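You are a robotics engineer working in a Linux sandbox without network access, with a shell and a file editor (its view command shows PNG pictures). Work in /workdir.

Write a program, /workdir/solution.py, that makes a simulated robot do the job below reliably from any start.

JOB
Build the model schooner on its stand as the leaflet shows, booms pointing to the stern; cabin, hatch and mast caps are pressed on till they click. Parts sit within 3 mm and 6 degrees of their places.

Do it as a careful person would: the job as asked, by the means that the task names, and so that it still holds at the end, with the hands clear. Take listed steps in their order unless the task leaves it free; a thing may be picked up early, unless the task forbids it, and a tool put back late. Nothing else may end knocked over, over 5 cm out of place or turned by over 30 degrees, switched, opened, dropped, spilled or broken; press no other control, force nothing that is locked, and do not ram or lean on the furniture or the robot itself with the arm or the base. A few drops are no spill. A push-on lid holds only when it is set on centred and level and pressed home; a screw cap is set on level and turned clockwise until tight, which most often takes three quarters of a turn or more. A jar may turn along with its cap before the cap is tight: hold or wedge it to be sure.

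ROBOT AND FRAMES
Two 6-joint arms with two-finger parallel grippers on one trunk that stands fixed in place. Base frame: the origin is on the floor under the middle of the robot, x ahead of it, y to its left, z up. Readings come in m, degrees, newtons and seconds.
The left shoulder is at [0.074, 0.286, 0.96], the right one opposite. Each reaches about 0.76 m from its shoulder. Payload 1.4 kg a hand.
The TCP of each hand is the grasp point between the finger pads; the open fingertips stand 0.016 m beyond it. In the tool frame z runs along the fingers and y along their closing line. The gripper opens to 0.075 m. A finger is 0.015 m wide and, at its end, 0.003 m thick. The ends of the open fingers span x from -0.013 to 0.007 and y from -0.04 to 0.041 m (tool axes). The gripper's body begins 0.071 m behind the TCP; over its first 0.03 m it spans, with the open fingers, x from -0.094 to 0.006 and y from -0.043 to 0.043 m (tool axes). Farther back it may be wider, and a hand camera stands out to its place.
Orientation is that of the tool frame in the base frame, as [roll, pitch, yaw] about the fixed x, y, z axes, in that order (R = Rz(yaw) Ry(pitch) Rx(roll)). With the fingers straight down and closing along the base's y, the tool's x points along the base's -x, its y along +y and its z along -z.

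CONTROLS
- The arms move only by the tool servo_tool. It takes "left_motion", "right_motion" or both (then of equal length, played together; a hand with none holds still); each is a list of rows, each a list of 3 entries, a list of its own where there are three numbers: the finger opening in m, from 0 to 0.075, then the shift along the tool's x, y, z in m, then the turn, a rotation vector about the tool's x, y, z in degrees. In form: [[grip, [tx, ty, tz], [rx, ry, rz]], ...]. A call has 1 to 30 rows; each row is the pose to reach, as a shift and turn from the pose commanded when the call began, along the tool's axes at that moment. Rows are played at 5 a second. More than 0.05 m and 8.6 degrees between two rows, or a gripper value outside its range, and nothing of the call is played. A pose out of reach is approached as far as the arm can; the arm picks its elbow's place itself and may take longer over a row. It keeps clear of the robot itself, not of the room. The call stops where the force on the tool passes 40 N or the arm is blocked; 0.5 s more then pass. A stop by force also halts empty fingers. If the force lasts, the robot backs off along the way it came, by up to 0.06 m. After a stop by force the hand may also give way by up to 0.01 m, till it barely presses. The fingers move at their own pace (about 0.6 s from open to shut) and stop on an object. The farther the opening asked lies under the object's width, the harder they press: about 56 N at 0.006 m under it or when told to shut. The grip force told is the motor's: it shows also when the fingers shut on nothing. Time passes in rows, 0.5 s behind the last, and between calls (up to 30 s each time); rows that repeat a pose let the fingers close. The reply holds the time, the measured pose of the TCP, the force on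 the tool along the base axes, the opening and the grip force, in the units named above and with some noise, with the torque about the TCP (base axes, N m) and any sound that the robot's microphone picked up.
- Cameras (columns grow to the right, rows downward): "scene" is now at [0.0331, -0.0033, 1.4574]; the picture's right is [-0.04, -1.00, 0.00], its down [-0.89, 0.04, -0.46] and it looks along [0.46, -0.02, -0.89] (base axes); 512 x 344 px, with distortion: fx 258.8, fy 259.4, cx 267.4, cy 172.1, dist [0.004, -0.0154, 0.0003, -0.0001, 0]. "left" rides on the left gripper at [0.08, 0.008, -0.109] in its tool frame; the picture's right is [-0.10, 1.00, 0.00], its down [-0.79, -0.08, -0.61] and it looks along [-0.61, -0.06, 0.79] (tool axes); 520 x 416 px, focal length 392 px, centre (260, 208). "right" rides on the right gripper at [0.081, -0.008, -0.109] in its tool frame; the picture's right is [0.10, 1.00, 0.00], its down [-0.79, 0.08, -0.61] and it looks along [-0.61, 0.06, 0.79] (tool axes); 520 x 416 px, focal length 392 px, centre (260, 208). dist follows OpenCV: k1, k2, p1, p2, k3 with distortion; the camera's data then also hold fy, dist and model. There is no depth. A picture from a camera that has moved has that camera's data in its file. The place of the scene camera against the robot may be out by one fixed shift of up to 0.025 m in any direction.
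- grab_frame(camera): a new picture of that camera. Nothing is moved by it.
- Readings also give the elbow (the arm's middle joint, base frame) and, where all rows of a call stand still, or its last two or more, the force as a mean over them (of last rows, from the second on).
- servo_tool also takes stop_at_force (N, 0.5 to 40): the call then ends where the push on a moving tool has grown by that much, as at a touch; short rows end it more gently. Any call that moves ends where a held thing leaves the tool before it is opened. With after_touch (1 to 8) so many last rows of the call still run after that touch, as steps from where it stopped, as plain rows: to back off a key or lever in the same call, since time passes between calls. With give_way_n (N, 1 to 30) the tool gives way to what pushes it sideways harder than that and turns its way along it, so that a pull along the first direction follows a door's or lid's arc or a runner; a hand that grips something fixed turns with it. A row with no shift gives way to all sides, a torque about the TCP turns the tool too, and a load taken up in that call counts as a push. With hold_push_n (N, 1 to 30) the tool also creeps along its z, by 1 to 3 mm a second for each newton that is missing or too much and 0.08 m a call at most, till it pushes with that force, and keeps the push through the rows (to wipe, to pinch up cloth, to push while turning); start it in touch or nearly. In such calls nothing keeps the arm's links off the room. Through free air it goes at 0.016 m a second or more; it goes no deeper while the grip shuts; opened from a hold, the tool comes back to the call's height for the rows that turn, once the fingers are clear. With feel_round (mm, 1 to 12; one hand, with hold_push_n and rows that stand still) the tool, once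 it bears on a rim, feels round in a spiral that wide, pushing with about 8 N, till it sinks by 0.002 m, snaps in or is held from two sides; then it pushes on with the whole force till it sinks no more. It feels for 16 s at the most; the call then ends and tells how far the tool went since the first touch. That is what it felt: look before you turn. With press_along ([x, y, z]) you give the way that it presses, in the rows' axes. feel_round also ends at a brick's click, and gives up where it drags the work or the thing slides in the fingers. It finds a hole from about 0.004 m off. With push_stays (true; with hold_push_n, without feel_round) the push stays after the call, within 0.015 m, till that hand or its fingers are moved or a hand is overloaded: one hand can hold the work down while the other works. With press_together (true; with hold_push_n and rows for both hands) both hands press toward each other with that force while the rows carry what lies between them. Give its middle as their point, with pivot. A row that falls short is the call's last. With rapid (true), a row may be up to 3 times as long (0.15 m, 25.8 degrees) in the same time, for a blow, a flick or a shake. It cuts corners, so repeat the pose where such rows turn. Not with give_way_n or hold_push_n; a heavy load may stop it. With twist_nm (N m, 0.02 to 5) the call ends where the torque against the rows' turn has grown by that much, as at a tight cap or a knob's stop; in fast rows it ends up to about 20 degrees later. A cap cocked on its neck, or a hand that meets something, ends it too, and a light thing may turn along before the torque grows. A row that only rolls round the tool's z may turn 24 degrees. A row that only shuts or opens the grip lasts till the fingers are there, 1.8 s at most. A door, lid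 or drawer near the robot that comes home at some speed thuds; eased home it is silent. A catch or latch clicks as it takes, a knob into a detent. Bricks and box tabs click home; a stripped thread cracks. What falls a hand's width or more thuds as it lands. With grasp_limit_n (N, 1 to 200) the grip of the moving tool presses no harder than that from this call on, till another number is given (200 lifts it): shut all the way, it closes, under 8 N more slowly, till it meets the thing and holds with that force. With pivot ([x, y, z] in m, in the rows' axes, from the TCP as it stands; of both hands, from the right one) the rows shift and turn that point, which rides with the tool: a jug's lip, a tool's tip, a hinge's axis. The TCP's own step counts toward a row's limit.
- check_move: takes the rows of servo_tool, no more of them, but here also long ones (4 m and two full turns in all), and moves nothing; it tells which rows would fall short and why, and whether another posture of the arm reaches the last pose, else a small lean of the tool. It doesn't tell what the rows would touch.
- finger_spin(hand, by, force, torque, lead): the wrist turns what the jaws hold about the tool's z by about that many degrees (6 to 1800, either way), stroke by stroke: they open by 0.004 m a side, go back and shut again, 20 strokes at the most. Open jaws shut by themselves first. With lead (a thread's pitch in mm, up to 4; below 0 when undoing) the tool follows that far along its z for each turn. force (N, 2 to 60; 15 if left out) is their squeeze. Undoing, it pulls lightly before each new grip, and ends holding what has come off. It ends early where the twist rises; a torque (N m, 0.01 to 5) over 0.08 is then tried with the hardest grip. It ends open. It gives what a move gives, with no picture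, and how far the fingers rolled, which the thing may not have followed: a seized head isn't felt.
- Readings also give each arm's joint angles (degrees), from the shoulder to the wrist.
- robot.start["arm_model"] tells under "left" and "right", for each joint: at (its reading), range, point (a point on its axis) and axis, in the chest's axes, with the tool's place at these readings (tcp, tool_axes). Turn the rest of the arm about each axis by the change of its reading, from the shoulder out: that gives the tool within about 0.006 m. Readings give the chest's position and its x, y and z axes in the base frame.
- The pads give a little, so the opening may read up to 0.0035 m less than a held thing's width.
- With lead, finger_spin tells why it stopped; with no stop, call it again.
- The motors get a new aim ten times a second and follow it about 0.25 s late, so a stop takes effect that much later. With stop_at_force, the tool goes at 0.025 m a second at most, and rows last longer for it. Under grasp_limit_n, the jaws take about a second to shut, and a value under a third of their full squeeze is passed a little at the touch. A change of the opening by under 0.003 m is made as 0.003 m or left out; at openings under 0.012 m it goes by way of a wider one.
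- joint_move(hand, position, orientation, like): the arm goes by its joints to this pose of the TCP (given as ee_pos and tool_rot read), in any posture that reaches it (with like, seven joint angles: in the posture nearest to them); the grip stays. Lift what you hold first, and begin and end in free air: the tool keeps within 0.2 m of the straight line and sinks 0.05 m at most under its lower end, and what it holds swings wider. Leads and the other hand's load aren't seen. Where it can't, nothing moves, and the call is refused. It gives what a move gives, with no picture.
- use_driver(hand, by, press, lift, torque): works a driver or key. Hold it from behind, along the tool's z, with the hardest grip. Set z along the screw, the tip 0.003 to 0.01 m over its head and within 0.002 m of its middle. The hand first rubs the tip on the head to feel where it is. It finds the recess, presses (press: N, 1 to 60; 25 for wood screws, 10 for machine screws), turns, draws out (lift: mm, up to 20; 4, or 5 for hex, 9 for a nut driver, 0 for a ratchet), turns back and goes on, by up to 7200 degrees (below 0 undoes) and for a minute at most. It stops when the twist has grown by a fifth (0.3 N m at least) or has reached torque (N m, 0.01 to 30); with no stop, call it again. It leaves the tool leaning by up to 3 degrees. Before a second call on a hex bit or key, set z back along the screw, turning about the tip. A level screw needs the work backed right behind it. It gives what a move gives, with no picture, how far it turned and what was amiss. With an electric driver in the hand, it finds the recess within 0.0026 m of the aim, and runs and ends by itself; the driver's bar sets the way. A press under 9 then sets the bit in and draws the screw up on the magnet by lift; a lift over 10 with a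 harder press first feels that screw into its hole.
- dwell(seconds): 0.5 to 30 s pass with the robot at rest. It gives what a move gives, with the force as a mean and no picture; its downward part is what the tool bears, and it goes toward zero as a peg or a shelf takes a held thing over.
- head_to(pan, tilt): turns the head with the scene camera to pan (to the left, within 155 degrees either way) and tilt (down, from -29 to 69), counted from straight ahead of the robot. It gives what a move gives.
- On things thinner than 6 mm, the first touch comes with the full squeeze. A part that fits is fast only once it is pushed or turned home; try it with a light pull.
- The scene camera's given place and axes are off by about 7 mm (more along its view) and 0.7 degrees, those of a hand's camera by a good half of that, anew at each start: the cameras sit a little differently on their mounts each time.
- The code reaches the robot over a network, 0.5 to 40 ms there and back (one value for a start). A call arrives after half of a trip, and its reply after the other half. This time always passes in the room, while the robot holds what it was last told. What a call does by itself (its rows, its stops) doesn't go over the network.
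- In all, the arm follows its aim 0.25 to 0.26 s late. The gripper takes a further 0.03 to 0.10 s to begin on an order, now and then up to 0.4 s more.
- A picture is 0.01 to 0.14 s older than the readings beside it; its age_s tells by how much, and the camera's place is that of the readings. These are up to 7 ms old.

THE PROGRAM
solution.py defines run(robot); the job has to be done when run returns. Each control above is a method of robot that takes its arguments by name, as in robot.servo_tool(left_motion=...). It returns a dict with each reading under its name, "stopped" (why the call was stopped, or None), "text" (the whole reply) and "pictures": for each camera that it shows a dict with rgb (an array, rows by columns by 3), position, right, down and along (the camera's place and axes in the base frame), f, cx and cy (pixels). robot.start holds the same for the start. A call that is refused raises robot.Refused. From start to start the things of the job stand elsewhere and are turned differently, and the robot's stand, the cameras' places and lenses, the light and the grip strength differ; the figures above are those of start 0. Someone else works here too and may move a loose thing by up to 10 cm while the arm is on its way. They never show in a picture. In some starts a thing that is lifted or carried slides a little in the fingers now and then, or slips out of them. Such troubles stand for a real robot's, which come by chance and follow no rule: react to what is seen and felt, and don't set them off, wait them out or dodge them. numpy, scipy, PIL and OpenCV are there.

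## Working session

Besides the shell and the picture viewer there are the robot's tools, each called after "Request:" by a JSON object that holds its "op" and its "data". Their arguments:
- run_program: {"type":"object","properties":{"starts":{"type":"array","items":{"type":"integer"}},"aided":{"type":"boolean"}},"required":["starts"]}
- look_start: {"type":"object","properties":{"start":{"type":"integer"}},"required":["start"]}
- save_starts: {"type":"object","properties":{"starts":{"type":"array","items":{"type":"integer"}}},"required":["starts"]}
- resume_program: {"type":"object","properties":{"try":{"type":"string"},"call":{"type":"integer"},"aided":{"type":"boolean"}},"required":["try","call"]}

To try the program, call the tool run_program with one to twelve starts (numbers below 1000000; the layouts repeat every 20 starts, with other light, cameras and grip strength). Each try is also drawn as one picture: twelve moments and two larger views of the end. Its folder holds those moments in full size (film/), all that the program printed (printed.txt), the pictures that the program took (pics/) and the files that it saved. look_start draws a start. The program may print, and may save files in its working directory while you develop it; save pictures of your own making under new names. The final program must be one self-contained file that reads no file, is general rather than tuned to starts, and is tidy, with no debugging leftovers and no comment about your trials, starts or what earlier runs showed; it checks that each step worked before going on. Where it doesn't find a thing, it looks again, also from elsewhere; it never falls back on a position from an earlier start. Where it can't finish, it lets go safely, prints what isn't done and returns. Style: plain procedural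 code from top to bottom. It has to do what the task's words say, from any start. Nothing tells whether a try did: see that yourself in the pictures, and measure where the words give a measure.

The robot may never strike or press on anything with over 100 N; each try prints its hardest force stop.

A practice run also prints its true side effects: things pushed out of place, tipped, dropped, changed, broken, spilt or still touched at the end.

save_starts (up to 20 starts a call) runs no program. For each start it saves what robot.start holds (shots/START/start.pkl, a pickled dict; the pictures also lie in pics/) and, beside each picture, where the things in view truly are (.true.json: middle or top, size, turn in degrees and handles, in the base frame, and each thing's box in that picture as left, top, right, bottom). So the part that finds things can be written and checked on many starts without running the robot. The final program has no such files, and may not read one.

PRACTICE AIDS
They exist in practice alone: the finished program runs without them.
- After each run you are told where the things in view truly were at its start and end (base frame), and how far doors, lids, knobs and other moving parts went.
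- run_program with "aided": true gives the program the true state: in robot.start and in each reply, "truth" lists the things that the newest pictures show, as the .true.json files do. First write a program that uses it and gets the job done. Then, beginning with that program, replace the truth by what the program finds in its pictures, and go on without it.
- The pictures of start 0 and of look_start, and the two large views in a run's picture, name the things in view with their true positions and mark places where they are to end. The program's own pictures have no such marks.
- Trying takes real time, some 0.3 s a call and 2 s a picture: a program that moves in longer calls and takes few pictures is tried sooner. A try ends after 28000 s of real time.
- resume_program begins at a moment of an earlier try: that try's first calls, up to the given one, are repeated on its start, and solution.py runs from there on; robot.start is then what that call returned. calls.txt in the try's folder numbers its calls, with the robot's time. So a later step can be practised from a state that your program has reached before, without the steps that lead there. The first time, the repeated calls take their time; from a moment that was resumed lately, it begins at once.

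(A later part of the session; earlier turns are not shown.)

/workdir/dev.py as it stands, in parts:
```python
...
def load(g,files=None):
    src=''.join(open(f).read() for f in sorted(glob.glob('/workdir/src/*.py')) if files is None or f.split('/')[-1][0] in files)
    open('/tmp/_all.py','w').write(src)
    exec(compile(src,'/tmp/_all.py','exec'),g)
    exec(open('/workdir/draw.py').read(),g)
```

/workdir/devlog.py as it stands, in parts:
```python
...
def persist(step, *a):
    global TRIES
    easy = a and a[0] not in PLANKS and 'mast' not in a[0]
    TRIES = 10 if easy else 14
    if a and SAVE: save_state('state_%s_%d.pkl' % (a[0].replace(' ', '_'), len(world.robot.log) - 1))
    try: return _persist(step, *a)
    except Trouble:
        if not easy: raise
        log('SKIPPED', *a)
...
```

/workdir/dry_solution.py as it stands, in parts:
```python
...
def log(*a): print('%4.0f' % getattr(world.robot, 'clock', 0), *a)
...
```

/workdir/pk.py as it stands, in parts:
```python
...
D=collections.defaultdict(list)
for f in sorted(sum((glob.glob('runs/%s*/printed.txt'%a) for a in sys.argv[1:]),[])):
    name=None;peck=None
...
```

View /workdir/v/a.png

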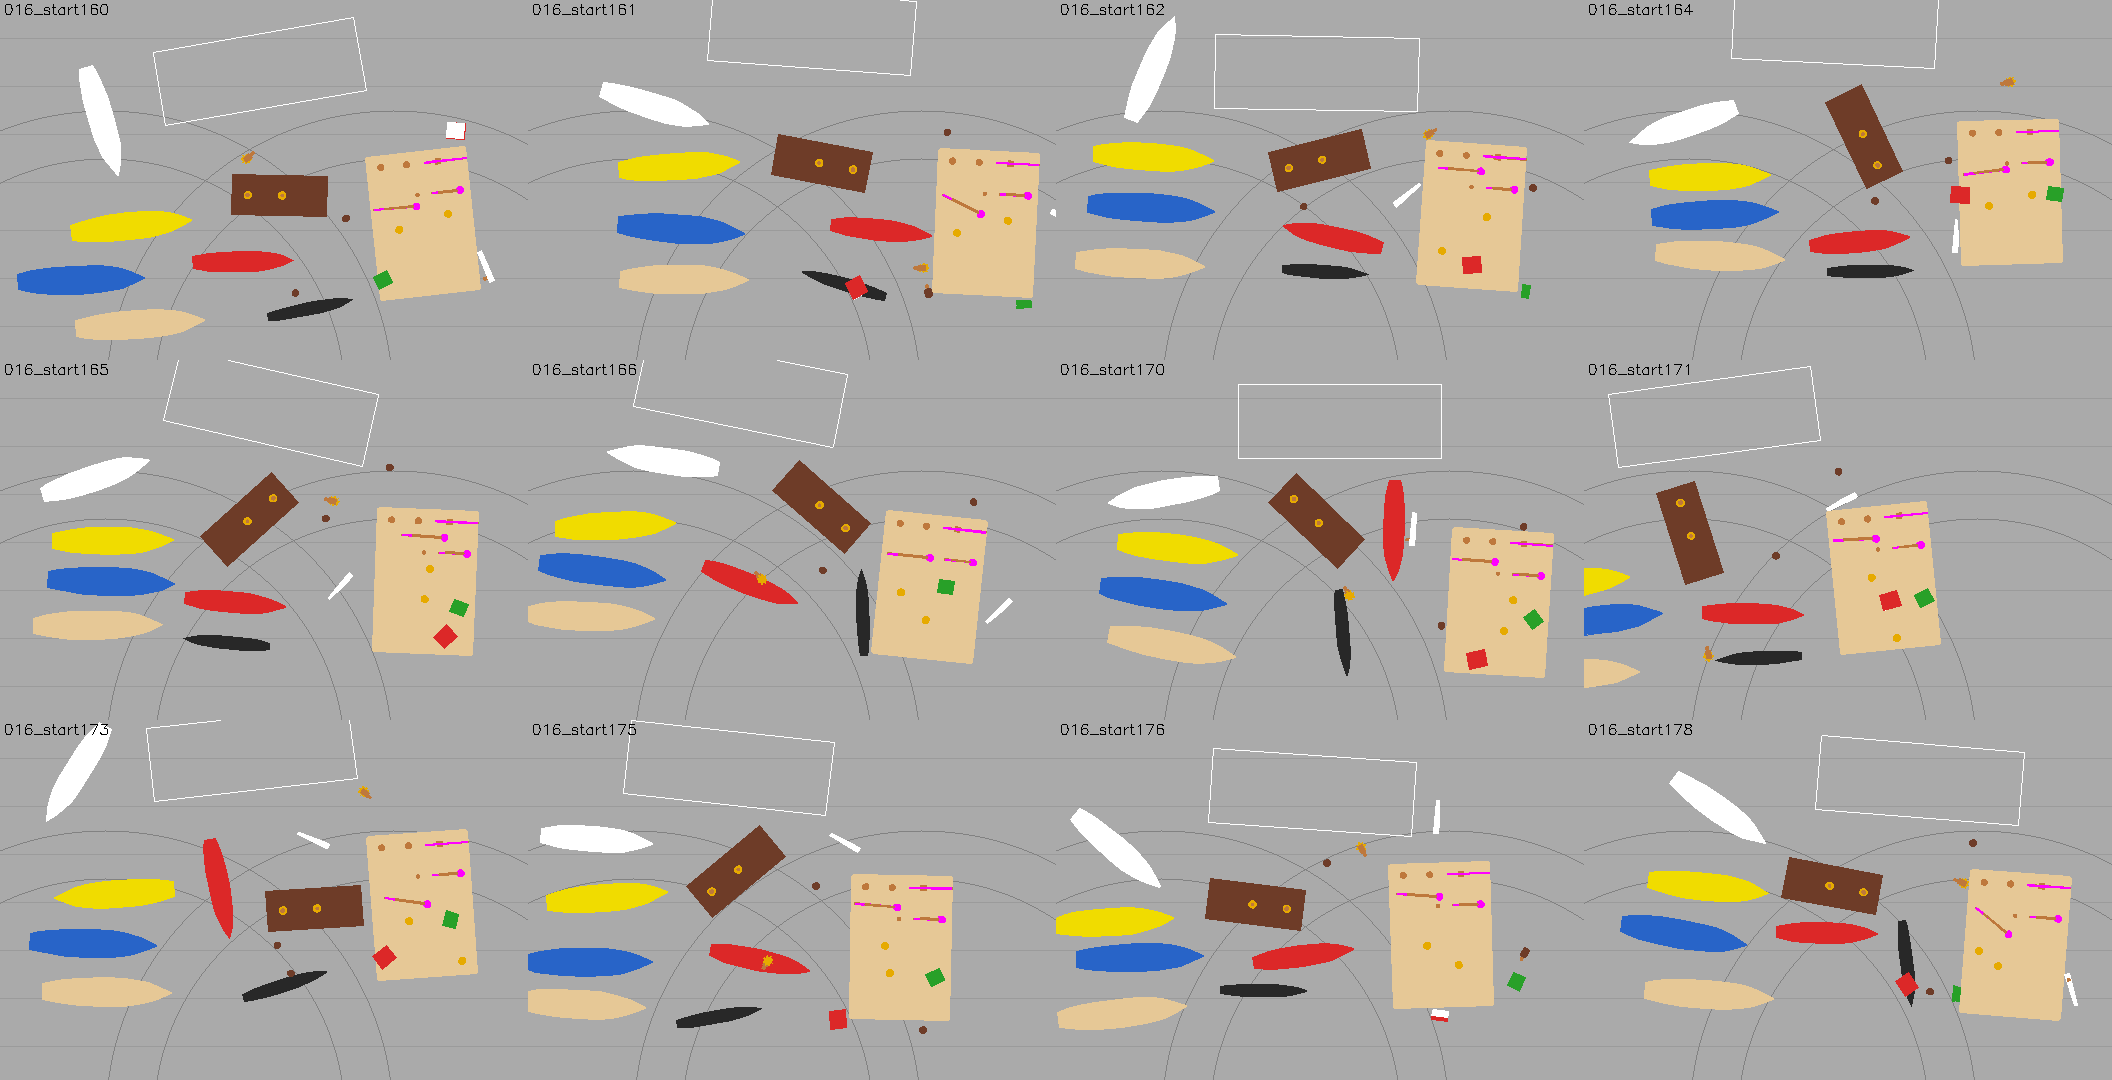

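```bash
cd /workdir; cat devlog.py | head -150; cat > summ.py <<'E'
"""summ.py RUN : per seat time and troubles"""
import sys,glob,re,collections
for f in sorted(glob.glob('runs/%s*/printed.txt'%sys.argv[1])):
    out=[];t0=0;tr=collections.Counter()
    for l in open(f):
        if l.startswith('Trouble:'): tr[re.sub(r'the |there is ','',l[9:].strip())[:40]]+=1
        m=re.match(r'\s*(\d+) (FITTED|SKIPPED|site) ?(.*)',l)
        if m:
            t=int(m[1]);out.append('%s%s %d%s'%('SKIP ' if m[2]=='SKIPPED' else '',m[3][:9] if m[2]!='site' else 'site',t-t0,' '+str(dict(tr)).replace("'",'').replace('"','') if tr else ''));t0=t;tr.clear()
    print('==',f[5:-12],t0,'; '.join(out),'END',dict(tr))
E
python summ.py 016
```

```text
import pickle as _pickle, time as _time, traceback as _tb
TRUE = {'model stand':'stand','model cask':'cask','model bowsprit':'bowsprit','model cabin':'cabin','cargo hatch':'hatch','model mast':'mast','large gaff sail':'large gaff','small gaff sail':'small gaff','jib sail':'jib','model helm':'helm','black keel':'keel','red hull plank':'red plank','white hull plank':'white plank','yellow hull plank':'yellow plank','blue hull plank':'blue plank','model deck':'deck','mast cap':'cap'}
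def log(*a): print('%4.0f' % getattr(world.robot, 'clock', 0), *a)
def _truth(thing, pool=None):
    c = middle_of(thing)
    return min((t for t in (world.robot.truth if pool is None else pool) if TRUE.get(t['name']) == thing.name), key=lambda t: norm(np.array(t['centre']) - c), default=None)
def _err(thing, pool=None):
    t = _truth(thing, pool)
    return [] if t is None else ['err', ((np.array(t['centre']) - middle_of(thing)) * 1000).round().astype(int)]
def _shot(what, thing, view, n=None, extra=()):
    world.robot.shots.append(dict(n=n or world.robot.pics, what=what, thing=thing.name if thing else '', rgb=view.rgb, pose=view.pose if extra else pose_of(view.camera), focal=view.focal, centre=view.centre,
        things=[(t.name, pose_of(t), t is thing) for t in world.things] + list(extra), arms={h: (a.parent.local, a.q, a.width) for h, a in world.arms.items()}, hand=getattr(view.camera.parent, 'name', 'scene')))
def say(what, thing, view, *more):
    out = []
    for t in dict.fromkeys(t for t in (thing, *more) if t):
        f = view.fits.get(t)
        out.append(t.name[:6] + (' %s%.2f/%.2f/%.0f s%.0f' % ('' if f.good else 'BAD ', f.support, f.score, f.count, f.surprise) if f else ' unseen'))
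    bad = [t.name[:6] for t, f in view.fits.items() if not f.good and t is not thing]
    log('  #%d' % view.number, what, *out, 'n%d' % len(view.fits), *(['bad', *bad] if bad else []), *(_err(thing) if thing else []))
    _shot(what, thing, view, view.number)
def say_fits(name, pose, fits, views):
    log('  inspect', name, pose[:3, 3] * 1000, *['#%d' % v.number for v in views], *['%s %.2f/%.2f/%.0f' % (f.name, f.support, f.score, f.merit) for f in fits[:1] + [f for f in fits if norm(step_between(f.pose, fits[0].pose)[3:]) > .5 or f.name != fits[0].name][:1]])
    for v in views: _shot('inspect ' + name, None, v, v.number, [(f.name, f.pose, True) for f in fits[:1]] or [(name, pose, True)])
def report_things():
    pool = list(world.robot.seen.values())
    out = [(t.name[:6], *_err(t, pool)[1:]) for t in world.things if t.name not in ('tray', 'leaflet') and t not in world.fitted.values()]
    log('THINGS missing', [n for n in SHAPES if is_missing(n)], 'off', *[o for o in out if len(o) < 2 or norm(o[1]) > 3.5])
def dump_world(name):
    _pickle.dump(dict(things=[(t.name, pose_of(t), t.socket and (t.socket.local, t.socket.depth)) for t in world.things], fixtures={k: (s.corners, p) for k, (s, p) in world.fixtures.items()},
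        arms={h: (a.parent.local, a.errors, a.camera.local) for h, a in world.arms.items()}, truth=list(getattr(world.robot, 'seen', {}).values())), open(name, 'wb'))
def report_seat(thing, place):
    t = _truth(thing)
    e = min((step_between(pose_of(place) @ s, pose_of(thing)) for s in spins_of(thing.name)), key=lambda s: norm(s[3:]))
    log('  seat', thing.name, e * (1000, 1000, 1000, 57, 57, 57), *(['true', (np.array(t['centre']) - carry(pose_of(place), thing.shape.centre)) * 1000, 'yaw', round(wrap(t['yaw'] * DEG - heading(pose_of(place)[:3, 0])) / DEG), 'tilt', t['tilt']] if t else []))
_make_view = make_view
def make_view(picture):
    v = _make_view(picture); v.number = getattr(world.robot, 'pics', 0) if hasattr(world, 'robot') else 0
    return v
class _Log:
    def __init__(self, robot):
        self._robot, self.start, self.Refused, self.log = robot, robot.start, robot.Refused, []
        self.clock = 0; self.pics = 0; self.truth = []; self.shots = []; self.seen = {}; self.t0 = _time.time()
        self.log.append(dict(call='start', reply=robot.start))
    def __getattr__(self, name):
        def call(**kw):
            if LIMIT and self.clock > LIMIT: raise KeyboardInterrupt
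            reply = getattr(self._robot, name)(**kw)
            self.clock = reply.get('clock', self.clock)
            if name == 'grab_frame':
                self.pics += 1; self.truth = reply.get('truth') or []
                for t in self.truth: self.seen[t['name'], tuple(np.round(np.array(t['centre'][:2]) / .03)) if TRUE.get(t['name']) in ROUND else 0] = t
            small = {k: v for k, v in reply.items() if k != 'pictures'}
            self.log.append(dict(call=name, kw=kw, reply=small, pic=self.pics, command={h: a.command.copy() for h, a in getattr(world, 'arms', {}).items()}))
            return reply
        return call
SAVE = True
class _Pickler(_pickle.Pickler):
    def persistent_id(self, o):
        return 'Record' if o is Record else 'robot' if o is world.robot else 'PLATFORM' if o is PLATFORM else next((k for k, v in SHAPES.items() if v is o), None)
def save_state(name):
    try: _Pickler(open(name, 'wb')).dump(vars(world))
    except Exception as e: print('no state', e)
_persist = persist
def persist(step, *a):
    global TRIES
    easy = a and a[0] not in PLANKS and 'mast' not in a[0]
    TRIES = 10 if easy else 14
    if a and SAVE: save_state('state_%s_%d.pkl' % (a[0].replace(' ', '_'), len(world.robot.log) - 1))
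    try: return _persist(step, *a)
    except Trouble:
        if not easy: raise
        log('SKIPPED', *a)
_run = run
def run(robot):
    np.set_printoptions(precision=1, suppress=True, linewidth=200)
    lg = _Log(robot)
    try: _run(lg)
    except KeyboardInterrupt: print('LIMIT')
    except Exception: print('CRASH', _tb.format_exc()[-1500:])
    for s in lg.shots: s['rgb'] = cv2.imencode('.jpg', s['rgb'], [1, 97])[1]
    _pickle.dump(lg.log, open('log.pkl', 'wb')); _pickle.dump(lg.shots, open('shots.pkl', 'wb'))
    print('END clock', lg.clock, 'pics', lg.pics, 'calls', len(lg.log), 'real', round(_time.time() - lg.t0), 'cpu', round(_time.process_time()), 'fitted', len(world.fitted))
    print('.' * 2000)
== 016_start160 2701 site 304; keel 186; red plank 63; white pla 104; yellow pl 63; blue plan 108 {left arm was stopped: stopped in row 4 (: 1}; deck 129 {no way to move deck: 2}; cabin 219 {no way to move cabin: 1}; hatch 66; helm 215; SKIP bowsprit 316 {no way to move bowsprit: 10}; port cask 71; starboard 62; main mast 82; foremast 109; large gaf 158 {large gaff doesnt sit as it should: 1, large gaff isnt where it was: 1}; small gaf 81; jib 114; main cap 99; fore cap 152 END {'no way to move bowsprit': 5}
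== 016_start161 370 site 370 END {'no way to move blue plank': 14}
== 016_start162 2967 site 322; keel 178; red plank 115; white pla 301 {white plank sticks on its way down: 1}; yellow pl 124 {left arm was stopped: stopped in row 6 (: 1}; blue plan 66; deck 73; cabin 91; hatch 75; SKIP helm 1282 {helm cant be found: 10}; bowsprit 111 {fingers missed bowsprit: 1}; port cask 63; starboard 68; main mast 98 END {}
== 016_start164 2602 site 322; keel 172; red plank 66; white pla 152 {no room for fingers at white plank: 1, no way to move white plank: 1}; yellow pl 64; blue plan 70; deck 135; cabin 95; hatch 77; SKIP helm 0 {no way to move helm: 10}; bowsprit 87; port cask 57; starboard 60; main mast 67; foremast 80; large gaf 71; small gaf 111 {small gaff doesnt sit as it should: 1}; SKIP jib 916 {jib doesnt go in: 3, no place to put jib down: 7}; SKIP main cap 0 {no place to put jib down: 10}; SKIP fore cap 0 {no place to put jib down: 10} END {"'jib'": 14, 'no place to put jib down': 14}
== 016_start165 2841 site 371; keel 136; red plank 69; white pla 93 {no way to move white plank: 1}; yellow pl 71; blue plan 58; deck 77; cabin 66; hatch 173; helm 172 {fingers missed helm: 1}; bowsprit 89; port cask 82; starboard 65; main mast 67; foremast 79; large gaf 89; small gaf 141 {small gaff doesnt sit as it should: 2}; jib 167 {right arm didnt get where it was sent: 1, no room for fingers at jib: 1, jib doesnt sit as it should: 2}; main cap 55; fore cap 79; large gaf 95; jib 267 {jib doesnt sit as it should: 7, jib isnt where it was: 1}; main cap 49; large gaf 99; small gaf 34; jib 98 {jib doesnt sit as it should: 2} END {}
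== 016_start166 540 site 540 END {'no way to move helm': 1, 'no way to move stand': 13}
== 016_start170 384 site 384 END {'no way to move helm': 14}
== 016_start171 2929 site 356; keel 72; red plank 65; white pla 146; yellow pl 81; blue plan 63; deck 65; cabin 79; hatch 76; helm 167; bowsprit 153 {no way to move bowsprit: 1}; port cask 87; starboard 268; main mast 70; foremast 66; large gaf 213 {large gaff doesnt sit as it should: 1}; SKIP small gaf 902 {small gaff doesnt sit as it should: 2, small gaff cant be found: 2, no way to move small gaff: 6} END {}
== 016_start173 383 site 383 END {'no way to move red plank': 14}
== 016_start175 2986 site 314; keel 110; red plank 309 {no way to move helm: 2}; white pla 110 {no way to move white plank: 1}; yellow pl 106 {left arm was stopped: stopped in row 5 (: 1}; blue plan 56; deck 63; cabin 83; hatch 89; SKIP helm 814 {helm doesnt go in: 2, helm sticks on its way down: 1, helm isnt where it was: 1, no way to move helm: 6}; bowsprit 136; port cask 76; starboard 62; main mast 75; foremast 76; large gaf 173 {large gaff doesnt sit as it should: 3}; small gaf 115 {small gaff doesnt sit as it should: 1}; jib 141 {jib doesnt sit as it should: 1}; main cap 78 END {}
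== 016_start176 1402 site 399; keel 137; red plank 136 {left arm was stopped: stopped in row 5 (: 1}; white pla 104; yellow pl 70; blue plan 59; deck 63; cabin 110; hatch 200 {right arm was stopped: stopped in row 12: 1}; SKIP helm 124 {no place to put helm down: 10}; SKIP bowsprit 0 {no place to put helm down: 10}; SKIP port cask 0 {no place to put helm down: 10}; SKIP starboard 0 {no place to put helm down: 10} END {'no place to put helm down': 28}
== 016_start178 351 site 351 END {'no way to move stand': 14}
```

```bash
cd /workdir; sed -n '/FITTED foremast/,/FITTED fore cap/p' runs/016_start160/printed.txt | cut -c1-170 | grep -v "run in\|grip miss" | head -120
```

```text
2097 FITTED foremast
2097 large gaff right legs 1 value 3.3 width 13.7 tilt 40 to [421.6   3.3 864.4]
2117   #312 hover large  0.60/0.89/121 s2 n4 err [ 8 -2  0]
2120   #313 hover large  0.65/0.94/103 s1 n4 err [ 8 -2  0]
2125   width 12.6 of 13.7 moved [ 0.2 -0.2  0.6]
2126   #314 lifted large  0.61/0.85/86 s2 n4 err [ 8 -3  0]
2133   #315 over large  0.55/0.82/86 s0 mast 0.76/0.93/10 s0 n3 err [ 9 -3  0]
2140   #316 left large  0.55/0.87/122 s3 mast 0.86/1.17/74 s1 n4 err [ 9 -1  1]
2140   seen [0.6 0.4 7.3]
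2144   slipped stand 1.02 1.18 [-0.3 -6.  -0.   0.  -0.   0.2]
2144   #317 left large  0.60/0.92/136 s5 mast 0.79/1.11/88 s0 n3 err [ 9 -2  1]
2144   seen [1.2 5.1 7.2]
2147   #318 left large  0.61/0.93/135 s2 mast 0.78/1.10/88 s2 n3 err [ 9 -2  2]
2147   #319 right large  0.55/0.81/84 s5 mast unseen n2 err [ 9 -2  2]
2147   seen [-0.7 -3.7  6.5]
2152   #320 left large  0.58/0.90/150 s2 mast 0.76/1.08/87 s0 n3 err [10 -2  1]
2152   #321 right large  0.55/0.80/84 s1 mast 0.61/0.78/11 s1 n3 err [10 -2  1]
2152   seen [-0.3 -1.7  6.1]
2158   #322 left large  0.60/0.91/152 s1 mast 0.77/1.09/87 s0 n3 err [ 9 -2  1]
2158   #323 right large  0.55/0.81/84 s1 mast 0.67/0.89/13 s0 n3 err [ 9 -2  1]
2158   seen [0.3 0.  4.8]
2161   peck 0 0 [-0.3  0.2 -8.1]
2161   #324 left large  0.60/0.91/143 s2 mast 0.79/1.10/75 s0 n3 err [ 9 -2  1]
2161   #325 right large  0.53/0.78/84 s1 mast 0.74/0.76/11 s0 n3 err [ 9 -2  1]
2161   seen [-0.   0.  -8.4]
2164   down 0 [-1.2 -0.8 66.3]
2166   down 0 [-0.7 -0.3 40.4]
2169   down 0 [-0.7 -0.2 15.3]
2171   down 0 [0.4 0.5 1. ]
2172   down 0 [0.6 0.3 1.1]
2173   down 1 [0.9 0.4 0.6]
2178   slipped stand 1.04 1.14 [-0.9 -3.2  0.  -0.  -0.   0.5]
2178   slipped large gaff 0.38 0.66 [ -0.4   0.1   4.8   0.1  -6.2 -18.9]
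2178   #326 check large  0.39/0.66/77 s26 mast 0.49/0.72/71 s18 n3 err [ -2 -22  -1]
2178   #327 check large  BAD 0.19/0.41/125 s2 mast 0.43/0.53/44 s1 n7 bad helm err [  7 -20  -2]
2191   slipped stand 0.57 0.76 [-13.3  -0.3   0.   -0.    0.1  -2.2]
2191   #328 check large  BAD 0.12/0.40/133 s5 mast 0.74/0.99/51 s15 n13 bad tray jib hatch yellow err [ 18 -21  -2]
2197   slipped stand 0.57 0.76 [ 2.3 -4.8 -0.1  0.  -0.1  0.6]
2197   slipped mast 0.5 1.1 [-0.   0.  -0.   4.   0.4 -0.1]
2197   #329 check large  BAD 0.09/0.25/179 s5 mast 0.81/1.10/38 s5 n14 bad cask err [ 16 -20   2]
2197   seat large gaff [ -0.7  -0.    4.4   2.4  -5.4 -23.6] true [12.1 -2.5  1.7] yaw 0 tilt 4
Trouble: the large gaff doesn't sit as it should
2197 TROUBLE 
2197 adjust large gaff right [17.6 24.4]
2207   #330 hover large  BAD 0.13/0.34/110 s2 n11 bad hatch err [ 14 -20   2]
2210   #331 hover large  BAD 0.13/0.34/108 s4 n13 bad hatch white  yellow err [ 14 -20   2]
Trouble: the large gaff isn't where it was
2210 TROUBLE 
2210   hard way 0.005 2
2219   #332 confirm large  BAD 0.10/0.29/204 s6 n15 bad cap jib err [ 14 -20   2]
2225   slipped large gaff 0.28 0.73 [ 4.9  0.2 -0.1 -0.8  0.8 23.4]
2225   #333 confirm large  0.43/0.73/168 s17 n16 bad keel err [ 9 -3  1]
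2225 adjust large gaff left [0.6 5. ]
2228   #334 hover large  0.42/0.68/90 s3 n9 err [ 9 -4  2]
2231   #335 hover large  0.46/0.72/90 s2 n9 err [ 8 -4  2]
2236   width 12.4 of 13.7 moved [ 0.8  0.1 -0.9]
2238   down 0 [ 5.7 -1.   2. ]
2240   down 1 [ 5.6 -0.6  1.5]
2241   down 2 [ 5.7 -0.2  0.7]
2245   #336 check large  0.60/0.87/87 s3 mast 0.72/0.97/36 s4 n9 err [ 8 -4  2]
2255   #337 check large  0.53/0.86/200 s5 mast 0.65/0.96/58 s2 n11 bad white  err [ 9 -4  2]
2255   seat large gaff [-0.1 -0.   0.4 -0.1 -0.2  1.5] true [ 8.4 -4.8  2. ] yaw 1 tilt 5
2255 FITTED large gaff
2263   #338 confirm jib 0.73/1.00/233 s0 n2 err [ 8 -4  0]
2263 small gaff left legs 1 value 3.4 width 13.7 tilt 42 to [428.  -72.5 864.2]
2272   #339 hover small  0.61/0.91/83 s1 n2 err [10 -4  1]
2274   #340 hover small  0.57/0.88/93 s1 n2 err [10 -4  1]
2279   width 12.6 of 13.7 moved [ 0.3 -0.2 -0. ]
2280   #341 lifted small  0.52/0.76/92 s1 n2 err [11 -4  1]
2287   #342 over small  0.57/0.83/94 s0 mast unseen n3 err [ 8 -2  0]
2296   #343 right small  0.67/0.98/128 s2 mast 0.76/1.10/125 s0 n9 err [ 9 -3  1]
2296   seen [1.3 1.9 5.8]
2302   #344 right small  0.57/0.87/111 s5 mast 0.68/1.02/113 s2 n4 err [ 9 -4  1]
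2302   seen [1.4 1.2 6.1]
2308   slipped small gaff 0.66 0.83 [-0.1  0.2 -0.4 -1.3 -1.9 -0.9]
2308   #345 right small  0.54/0.84/111 s2 mast 0.68/1.02/113 s1 n4 err [10 -4  2]
2308   #346 left small  0.57/0.83/95 s2 mast unseen n3 err [10 -4  2]
2308   seen [0.5 1.2 5.8]
2313   #347 right small  0.56/0.86/111 s6 mast 0.69/1.03/113 s1 n4 err [ 8 -3  0]
2313   #348 left small  0.55/0.82/96 s1 mast unseen n3 err [ 8 -3  0]
2313   seen [0.9 1.6 5.9]
2316   slipped small gaff 0.82 0.91 [ 0.5 -0.7 -0.2  1.1  0.6  0.2]
2316   #349 right small  0.62/0.91/112 s3 mast 0.69/1.03/113 s1 n4 err [ 9 -4  1]
2316   #350 left small  0.55/0.81/97 s3 mast unseen n3 err [ 9 -4  1]
2316   seen [-0.8  0.6  6.9]
2320   peck 0 0 [ 0.2 -1.1 -8.4]
2320   #351 right small  0.53/0.83/108 s1 mast 0.72/1.06/101 s1 n4 err [ 9 -3  0]
2320   #352 left small  0.55/0.81/96 s1 mast unseen n3 err [ 9 -3  0]
2320   seen [ 0.3 -1.  -8.5]
2323   down 0 [-2.8 -0.1 63.4]
2325   down 0 [-2.1  0.  35.5]
2328   down 0 [-2.4 -0.3  6.5]
2329   down 0 [ 0.1 -0.2  1.2]
2330   down 0 [ 0.3 -0.6  1.2]
2332   down 1 [-0.  -0.5  0.3]
2336   slipped stand 0.74 0.97 [2.5 0.1 0.  0.  0.  2.5]
2336   #353 check small  0.38/0.67/100 s5 mast 0.53/0.89/79 s16 n4 err [-1 -5  1]
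2336   #354 check small  0.41/0.71/78 s6 mast 0.61/0.81/25 s4 n8 bad large  err [5 0 2]
2336   seat small gaff [ 0.2  0.2  0.1  0.1 -0.6 -0.4] true [4.7 0.1 1.7] yaw -2 tilt 3
2336 FITTED small gaff
2336 jib right legs 1 value 9.3 width 10.8 tilt 51 to [ 435.8 -123.3  837.2]
2351   slipped jib 0.6 0.73 [  6.8 -10.9  -0.    0.   -0.    3.7]
2351   #355 hover jib 0.43/0.73/170 s11 n3 bad tray cap err [-1  6  0]
2355   slipped jib 0.7 0.82 [  5.7   0.7  -0.    0.   -0.  -10.3]
2355   #356 hover jib 0.51/0.82/129 s5 n3 bad tray err [-6  2  0]
2366   width 10.4 of 10.8 moved [-9.5 -2.7 -4.1]
2370   #357 lifted jib 0.41/0.53/74 s17 n2 bad tray err [-1  5  0]
2376   #358 over jib 0.34/0.46/73 s5 deck 0.54/0.79/93 s34 n11 err [-2  0  1]
2388   slipped stand 0.73 0.79 [-0.3  0.1  0.  -0.1 -0.2 -0.2]
2388   slipped jib 0.45 0.87 [ 12.7   1.1 -16.   -0.2   7.2  -0.2]
2388   #359 left jib 0.57/0.87/196 s28 deck 0.72/0.99/77 s4 n16 err [11  1  1]
2388   seen [ -0.6 -19.1   8.7]
2393   #360 left jib 0.52/0.82/188 s3 deck 0.81/1.06/44 s3 n18 err [11  0  1]
2393   seen [ -1.7 -18.5   8.9]
2400   #361 left jib 0.56/0.86/183 s7 deck 0.82/1.06/44 s2 n18 err [11  0  0]
2400   #362 right jib BAD 0.21/0.32/90 s1 deck 0.70/0.96/62 s10 n10 err [11  0  0]
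2400   seen [-1.9 -0.4  6. ]
2408   #363 left jib 0.57/0.87/184 s5 deck 0.82/1.07/44 s2 n18 err [12  0  0]
2408   #364 right jib BAD 0.29/0.43/84 s19 deck 0.62/0.87/65 s5 n10 err [12  0  0]
2408   seen [-1.1 -0.3  6.4]
```

```bash
cd /workdir; cat > tr.py <<'E'
"""tr.py RUN t0 t1 names.. : true poses relative to the deck whenever they change"""
import sys,pickle,numpy as np
L=pickle.load(open('runs/%s/log.pkl'%sys.argv[1],'rb'));t0,t1=map(float,sys.argv[2:4]);names=sys.argv[4:]
last={};deck=None;lastdeck=None
for e in L:
    r=e['reply'];T=r.get('truth') if e['call']=='grab_frame' else None
    if not T: continue
    for t in T:
        if t['name']=='model deck': deck=t
    if not t0<=r['clock']<=t1 or deck is None: continue
    a=np.radians(deck['yaw']);R=np.array([[np.cos(a),np.sin(a),0],[-np.sin(a),np.cos(a),0],[0,0,1]]);out=[]
    d=np.r_[np.array(deck['centre'])*1000,deck['yaw']]
    if lastdeck is None or abs(d-lastdeck).max()>1.1: out.append('DECK %s'%d.round().astype(int));lastdeck=d
    for t in T:
        if any(n in t['name'] for n in names):
            c=R@(np.array(t['centre'])-deck['centre'])*1000
            if abs(c[0])>170 or abs(c[1])>100: continue
            k=(t['name'],c[0]>0 if 'mast' in t['name'] else 0);v=np.r_[c,0 if 'mast' in t['name'] else (t['yaw']-deck['yaw']+180)%360-180,t.get('tilt',0)]
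            if k not in last or abs(v-last[k]).max()>1.5: out.append('%s %s'%(t['name'].replace('model ','')[:8],' '.join(map(str,v.round().astype(int)))));last[k]=v
    if out: print(round(r['clock']),'#%d'%e['pic'],' | '.join(out))
E
python tr.py 016_start160 1980 2800 mast gaff jib; python - <<'E'
import pickle
L=pickle.load(open('/workdir/runs/016_start160/log.pkl','rb'))
T=[e for e in L if e['call']=='grab_frame' and e['pic']==337][0]['reply']['truth']
print([t for t in T if 'mast' in t['name'] or 'gaff' in t['name']])
E
```

```text
[{'name': 'model mast', 'centre': [0.427, 0.0, 0.892], 'size': [0.013, 0.013, 0.149], 'yaw': -74.0, 'tilt': 5, 'foot_top_z': [0.817, 0.966]}, {'name': 'model mast', 'centre': [0.438, -0.076, 0.891], 'size': [0.013, 0.013, 0.149], 'yaw': -42.0, 'tilt': 0, 'foot_top_z': [0.817, 0.966]}, {'name': 'large gaff sail', 'centre': [0.383, -0.008, 0.916], 'size': [0.097, 0.014, 0.107], 'yaw': 9.0, 'tilt': 5, 'foot_top_z': [0.858, 0.973]}, {'name': 'small gaff sail', 'centre': [0.308, 0.168, 0.789], 'size': [0.067, 0.014, 0.098], 'yaw': 50.0, 'tilt': 1, 'foot_top_z': [0.739, 0.838]}]Traceback (most recent call last):
  File "/workdir/tr.py", line 10, in <module>
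    if not t0<=r['clock']<=t1 or deck is None: continue
               ~^^^^^^^^^
KeyError: 'clock'
```

```bash
cd /workdir; sed -i "s/    if not T: continue/    clock=r.get('clock') or globals().get('clock',0);r['clock']=clock\n    if not T: continue/" tr.py; python tr.py 016_start160 1980 2800 mast gaff jib; echo; python tr.py 016_start165 1650 2300 mast gaff jib
```

```text
1988 #294 DECK [435 -36 833 -85] | mast -36 0 58 0 0
2026 #299 mast 39 -3 91 0 0
2041 #300 mast 39 0 87 0 1
2063 #302 mast 39 0 85 0 0
2071 #304 mast 38 -1 83 0 1
2078 #306 mast 40 -1 84 0 0
2085 #308 mast 39 0 68 0 1
2097 #310 mast 40 0 58 0 0
2133 #315 large ga -36 -41 201 91 0
2140 #316 large ga -36 -41 194 91 0
2147 #318 large ga -31 -41 194 92 1
2152 #320 large ga -33 -40 193 92 1
2158 #322 large ga -35 -40 192 92 1
2161 #324 large ga -35 -41 179 92 1
2178 #326 mast -35 -4 59 0 4 | large ga -33 -48 83 92 4
2245 #336 large ga -32 -48 83 94 5
2287 #342 small ga 24 -22 192 55 0
2296 #343 small ga 24 -19 188 55 1
2316 #349 small ga 24 -21 189 55 1
2320 #351 small ga 25 -21 173 55 1
2336 #353 mast 40 -2 58 0 2 | large ga -29 -49 83 97 5 | small ga 24 -25 81 55 3
2376 #358 jib sail 100 -8 80 3 8
2388 #359 jib sail 103 -9 74 0 7
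2400 #361 jib sail 102 1 71 -1 0
2424 #367 jib sail 103 5 64 -1 2 | mast -33 -4 59 0 4 | mast 39 -3 58 0 4 | large ga -27 -48 84 98 5 | small ga 22 -26 80 55 4
2439 #369 jib sail 101 0 57 0 0 | mast 37 -3 58 0 5 | large ga -25 -47 84 99 5 | small ga 20 -27 79 54 5
2450 #371 large ga -23 -47 83 100 5 | small ga 20 -25 80 53 5
2500 #381 large ga -26 -46 84 100 3
2512 #383 large ga -25 -48 83 100 5
2533 #385 mast -35 -2 58 0 2 | large ga -28 -45 85 100 2
2549 #387 mast -35 -5 59 0 5 | large ga -27 -48 83 100 5 | small ga 18 -26 80 53 5
2621 #401 jib sail 101 1 55 -1 1 | mast 35 -2 58 0 5 | small ga 17 -24 79 53 5
2640 #403 small ga 18 -26 80 53 5
2657 #405 large ga -25 -48 83 100 6 | small ga 16 -23 79 53 5
2668 #407 small ga 18 -26 79 52 6
2683 #409 small ga 16 -24 79 52 6
2701 #411 mast 35 -4 59 0 7 | small ga 16 -26 79 51 7

1652 #292 DECK [504   3 833 -99] | mast -36 0 58 0 0 | mast 40 -1 85 0 0
1657 #294 mast 41 -1 70 0 0
1668 #296 mast 41 -1 58 0 0
1702 #301 large ga -23 -39 200 106 1
1710 #302 large ga -26 -36 192 105 0
1720 #304 large ga -24 -40 193 106 1
1725 #306 large ga -23 -39 191 106 0
1730 #308 large ga -25 -40 191 106 1
1733 #310 large ga -23 -40 176 107 0
1748 #312 mast -35 -3 59 0 4 | large ga -21 -45 83 108 5
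1783 #318 small ga 32 24 196 -74 0
1792 #319 small ga 34 26 188 -74 0
1800 #321 small ga 23 20 188 -57 3
1803 #323 small ga 25 20 186 -56 2
1808 #325 small ga 24 21 186 -54 2
1812 #327 small ga 25 18 173 -56 2
1829 #329 mast -33 -4 59 0 5 | mast 38 3 59 0 4 | large ga -17 -45 82 109 6 | small ga 20 25 80 -52 4
1859 #333 mast 37 5 59 0 5 | large ga -15 -45 82 111 6 | small ga 16 26 79 -44 5
1929 #343 jib sail 96 4 78 0 2
1939 #344 jib sail 101 -1 73 0 1
1955 #346 jib sail 106 1 71 -1 0
1961 #348 jib sail 102 1 69 0 0
1967 #350 jib sail 102 0 71 1 1
1975 #352 jib sail 102 0 55 1 0 | mast -31 -5 59 0 7 | large ga -12 -45 82 112 8 | small ga 18 25 80 -45 4
1982 #354 small ga 16 25 80 -45 5
2018 #359 mast -33 -5 59 0 6 | large ga -14 -46 82 114 7
2184 #390 large ga -11 -44 82 116 7 | small ga 16 27 79 -45 6
2284 #406 jib sail 101 0 56 -2 0 | large ga -17 -46 82 110 6
```

```bash
cd /workdir; F() { cut -c1-150 | grep -v "run in\|grip miss\|TROUBLE $"; }; sed -n '/FITTED small gaff/,$p' runs/016_start164/printed.txt | F | head -48; python tr.py 016_start164 1680 1900 mast gaff jib | head -20
```

```text
1686 FITTED small gaff
1686 jib right legs 2 value 14.1 width 10.8 tilt 51 to [ 464.4 -291.1  764. ]
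1694   #287 hover jib 0.49/0.76/143 s1 n3 err [ 4 -4  0]
1696   #288 hover jib 0.41/0.67/128 s1 n3 err [ 4 -4  0]
1700   width 9.9 of 10.8 moved [-0.  -2.9 -0.9]
1702   #289 lifted jib 0.39/0.53/92 s0 n3 err [5 1 0]
1706   #290 over jib 0.35/0.46/90 s0 tray 0.70/1.02/117 s0 n5 err [ 6  3 -1]
1717   slipped stand 0.72 0.8 [ 3.4 -2.  -0.1  0.2  0.  -0.2]
1717   slipped jib 0.63 0.73 [ 0.7  0.  -0.3 -0.4  2.3 -0.1]
1717   #291 left jib 0.49/0.73/110 s0 tray 0.69/0.99/234 s8 n12 bad small  err [ 5  3 -1]
1717   seen [ 1.  -1.4  6.1]
1722   #292 left jib 0.52/0.74/113 s1 tray 0.79/1.08/179 s0 n12 err [ 4  3 -1]
1722   seen [ 0.9 -1.   6.3]
1728   slipped stand 0.82 0.92 [-0.7  2.7  0.1 -0.   0.   1.6]
1728   #293 left jib 0.50/0.72/113 s0 tray 0.79/1.09/176 s1 n12 err [ 3  2 -1]
1728   #294 right jib BAD 0.30/0.43/87 s0 tray 0.73/1.01/99 s1 n4 err [ 3  2 -1]
1728   seen [-0.9 -0.   6.3]
1732   peck 0 0 [ 0.7  2.5 -0.5]
1734   peck 0 2.5 [-0.1  0.2 -9.5]
1734   slipped jib 0.71 0.78 [ 0.3  0.2  0.4 -1.   2.   0.5]
1734   #295 left jib 0.54/0.78/95 s8 tray 0.79/1.09/165 s1 n12 err [4 4 1]
1734   #296 right jib BAD 0.30/0.42/78 s3 tray 0.61/0.78/60 s2 n4 err [4 4 1]
1734   seen [-0.3 -1.  -9.2]
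1736   down 0 [0.4 1.6 0.1]
1740 jib right legs 1 value 3.6 width 10.8 tilt 34 to [ 484.6 -121.1  836.7]
1752   #297 hover jib 0.51/0.81/129 s3 n9 bad yellow err [5 3 0]
1755   #298 hover jib 0.48/0.76/121 s1 n9 err [5 3 0]
1759   width 9.9 of 10.8 moved [ 0.3  0.5 -1.4]
1761   slipped jib 0.73 0.83 [-0.4  0.   1.   0.1  5.  -0.2]
1761   #299 lifted jib 0.57/0.83/82 s2 n5 bad cask err [ 5 -3 -1]
1765   slipped jib 0.78 0.85 [-1.7  0.2  3.9  0.2  0.6  0.1]
1765   #300 over jib 0.58/0.85/80 s2 deck 0.55/0.81/57 s8 n9 err [ 6 -8  1]
1770   hard way 0.005 140
1778   slipped jib 0.39 0.68 [-2.1  0.1 -3.3 -0.2 -5.7 -0.2]
1778   #301 left jib 0.48/0.68/117 s2 deck 0.75/0.99/48 s2 n12 bad white  err [ 7 -3 -1]
1778   seen [ 0.1 -2.6  8.1]
1786   #302 left jib 0.58/0.80/115 s9 deck 0.74/0.96/95 s2 n18 err [ 7 -3 -1]
1786   seen [ 0.2 -2.4  8.1]
1793   slipped jib 0.72 0.83 [ 4.5 -0.4 -2.   0.2  7.5 -0.6]
1793   #303 left jib 0.69/0.87/116 s2 deck 0.71/0.91/92 s2 n18 err [ 7 -5 -1]
1793   #304 right jib 0.57/0.83/73 s3 deck 0.51/0.73/47 s5 n8 err [ 7 -5 -1]
1793   seen [7.3 1.  4.5]
1801   slipped jib 0.79 0.87 [-2.2  0.2  5.2  0.3 -2.6  0.2]
1801   #305 left jib 0.26/0.48/109 s9 deck 0.76/0.98/93 s1 n18 err [ 7 -6  1]
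1801   #306 right jib 0.58/0.87/83 s3 deck 0.48/0.70/48 s4 n10 bad yellow err [ 7 -6  1]
1801   seen [-6.6  0.5  5.7]
1810   slipped jib 0.59 0.82 [-2.7  0.1 -0.4  0.1 -3.  -0.1]
1810   slipped jib 0.71 0.86 [ 2.5  0.1  0.6 -0.1  3.4 -0.1]
1686 #286 DECK [496 -32 833 -94] | mast -36 -4 59 0 3 | mast 40 -4 58 0 4 | large ga -35 -48 84 91 4 | small ga 42 -32 80 92 4
1765 #300 jib sail 106 -1 78 0 6
1778 #301 jib sail 114 -1 69 0 7
1793 #303 jib sail 108 3 69 0 1
1801 #305 jib sail 108 2 70 0 8
1810 #307 jib sail 110 0 70 0 4
1818 #309 jib sail 107 1 64 -1 5
1833 #311 jib sail 112 4 63 1 7
1833 #312 jib sail 112 2 63 -1 8
1846 #313 jib sail 106 0 64 -1 3
1875 #317 jib sail 109 -1 74 -1 5 | mast -34 -3 59 0 4 | mast 42 -4 58 0 4 | large ga -33 -47 84 91 4
1885 #319 jib sail 104 -4 71 -3 3
1899 #323 jib sail 103 -5 68 -4 4
```

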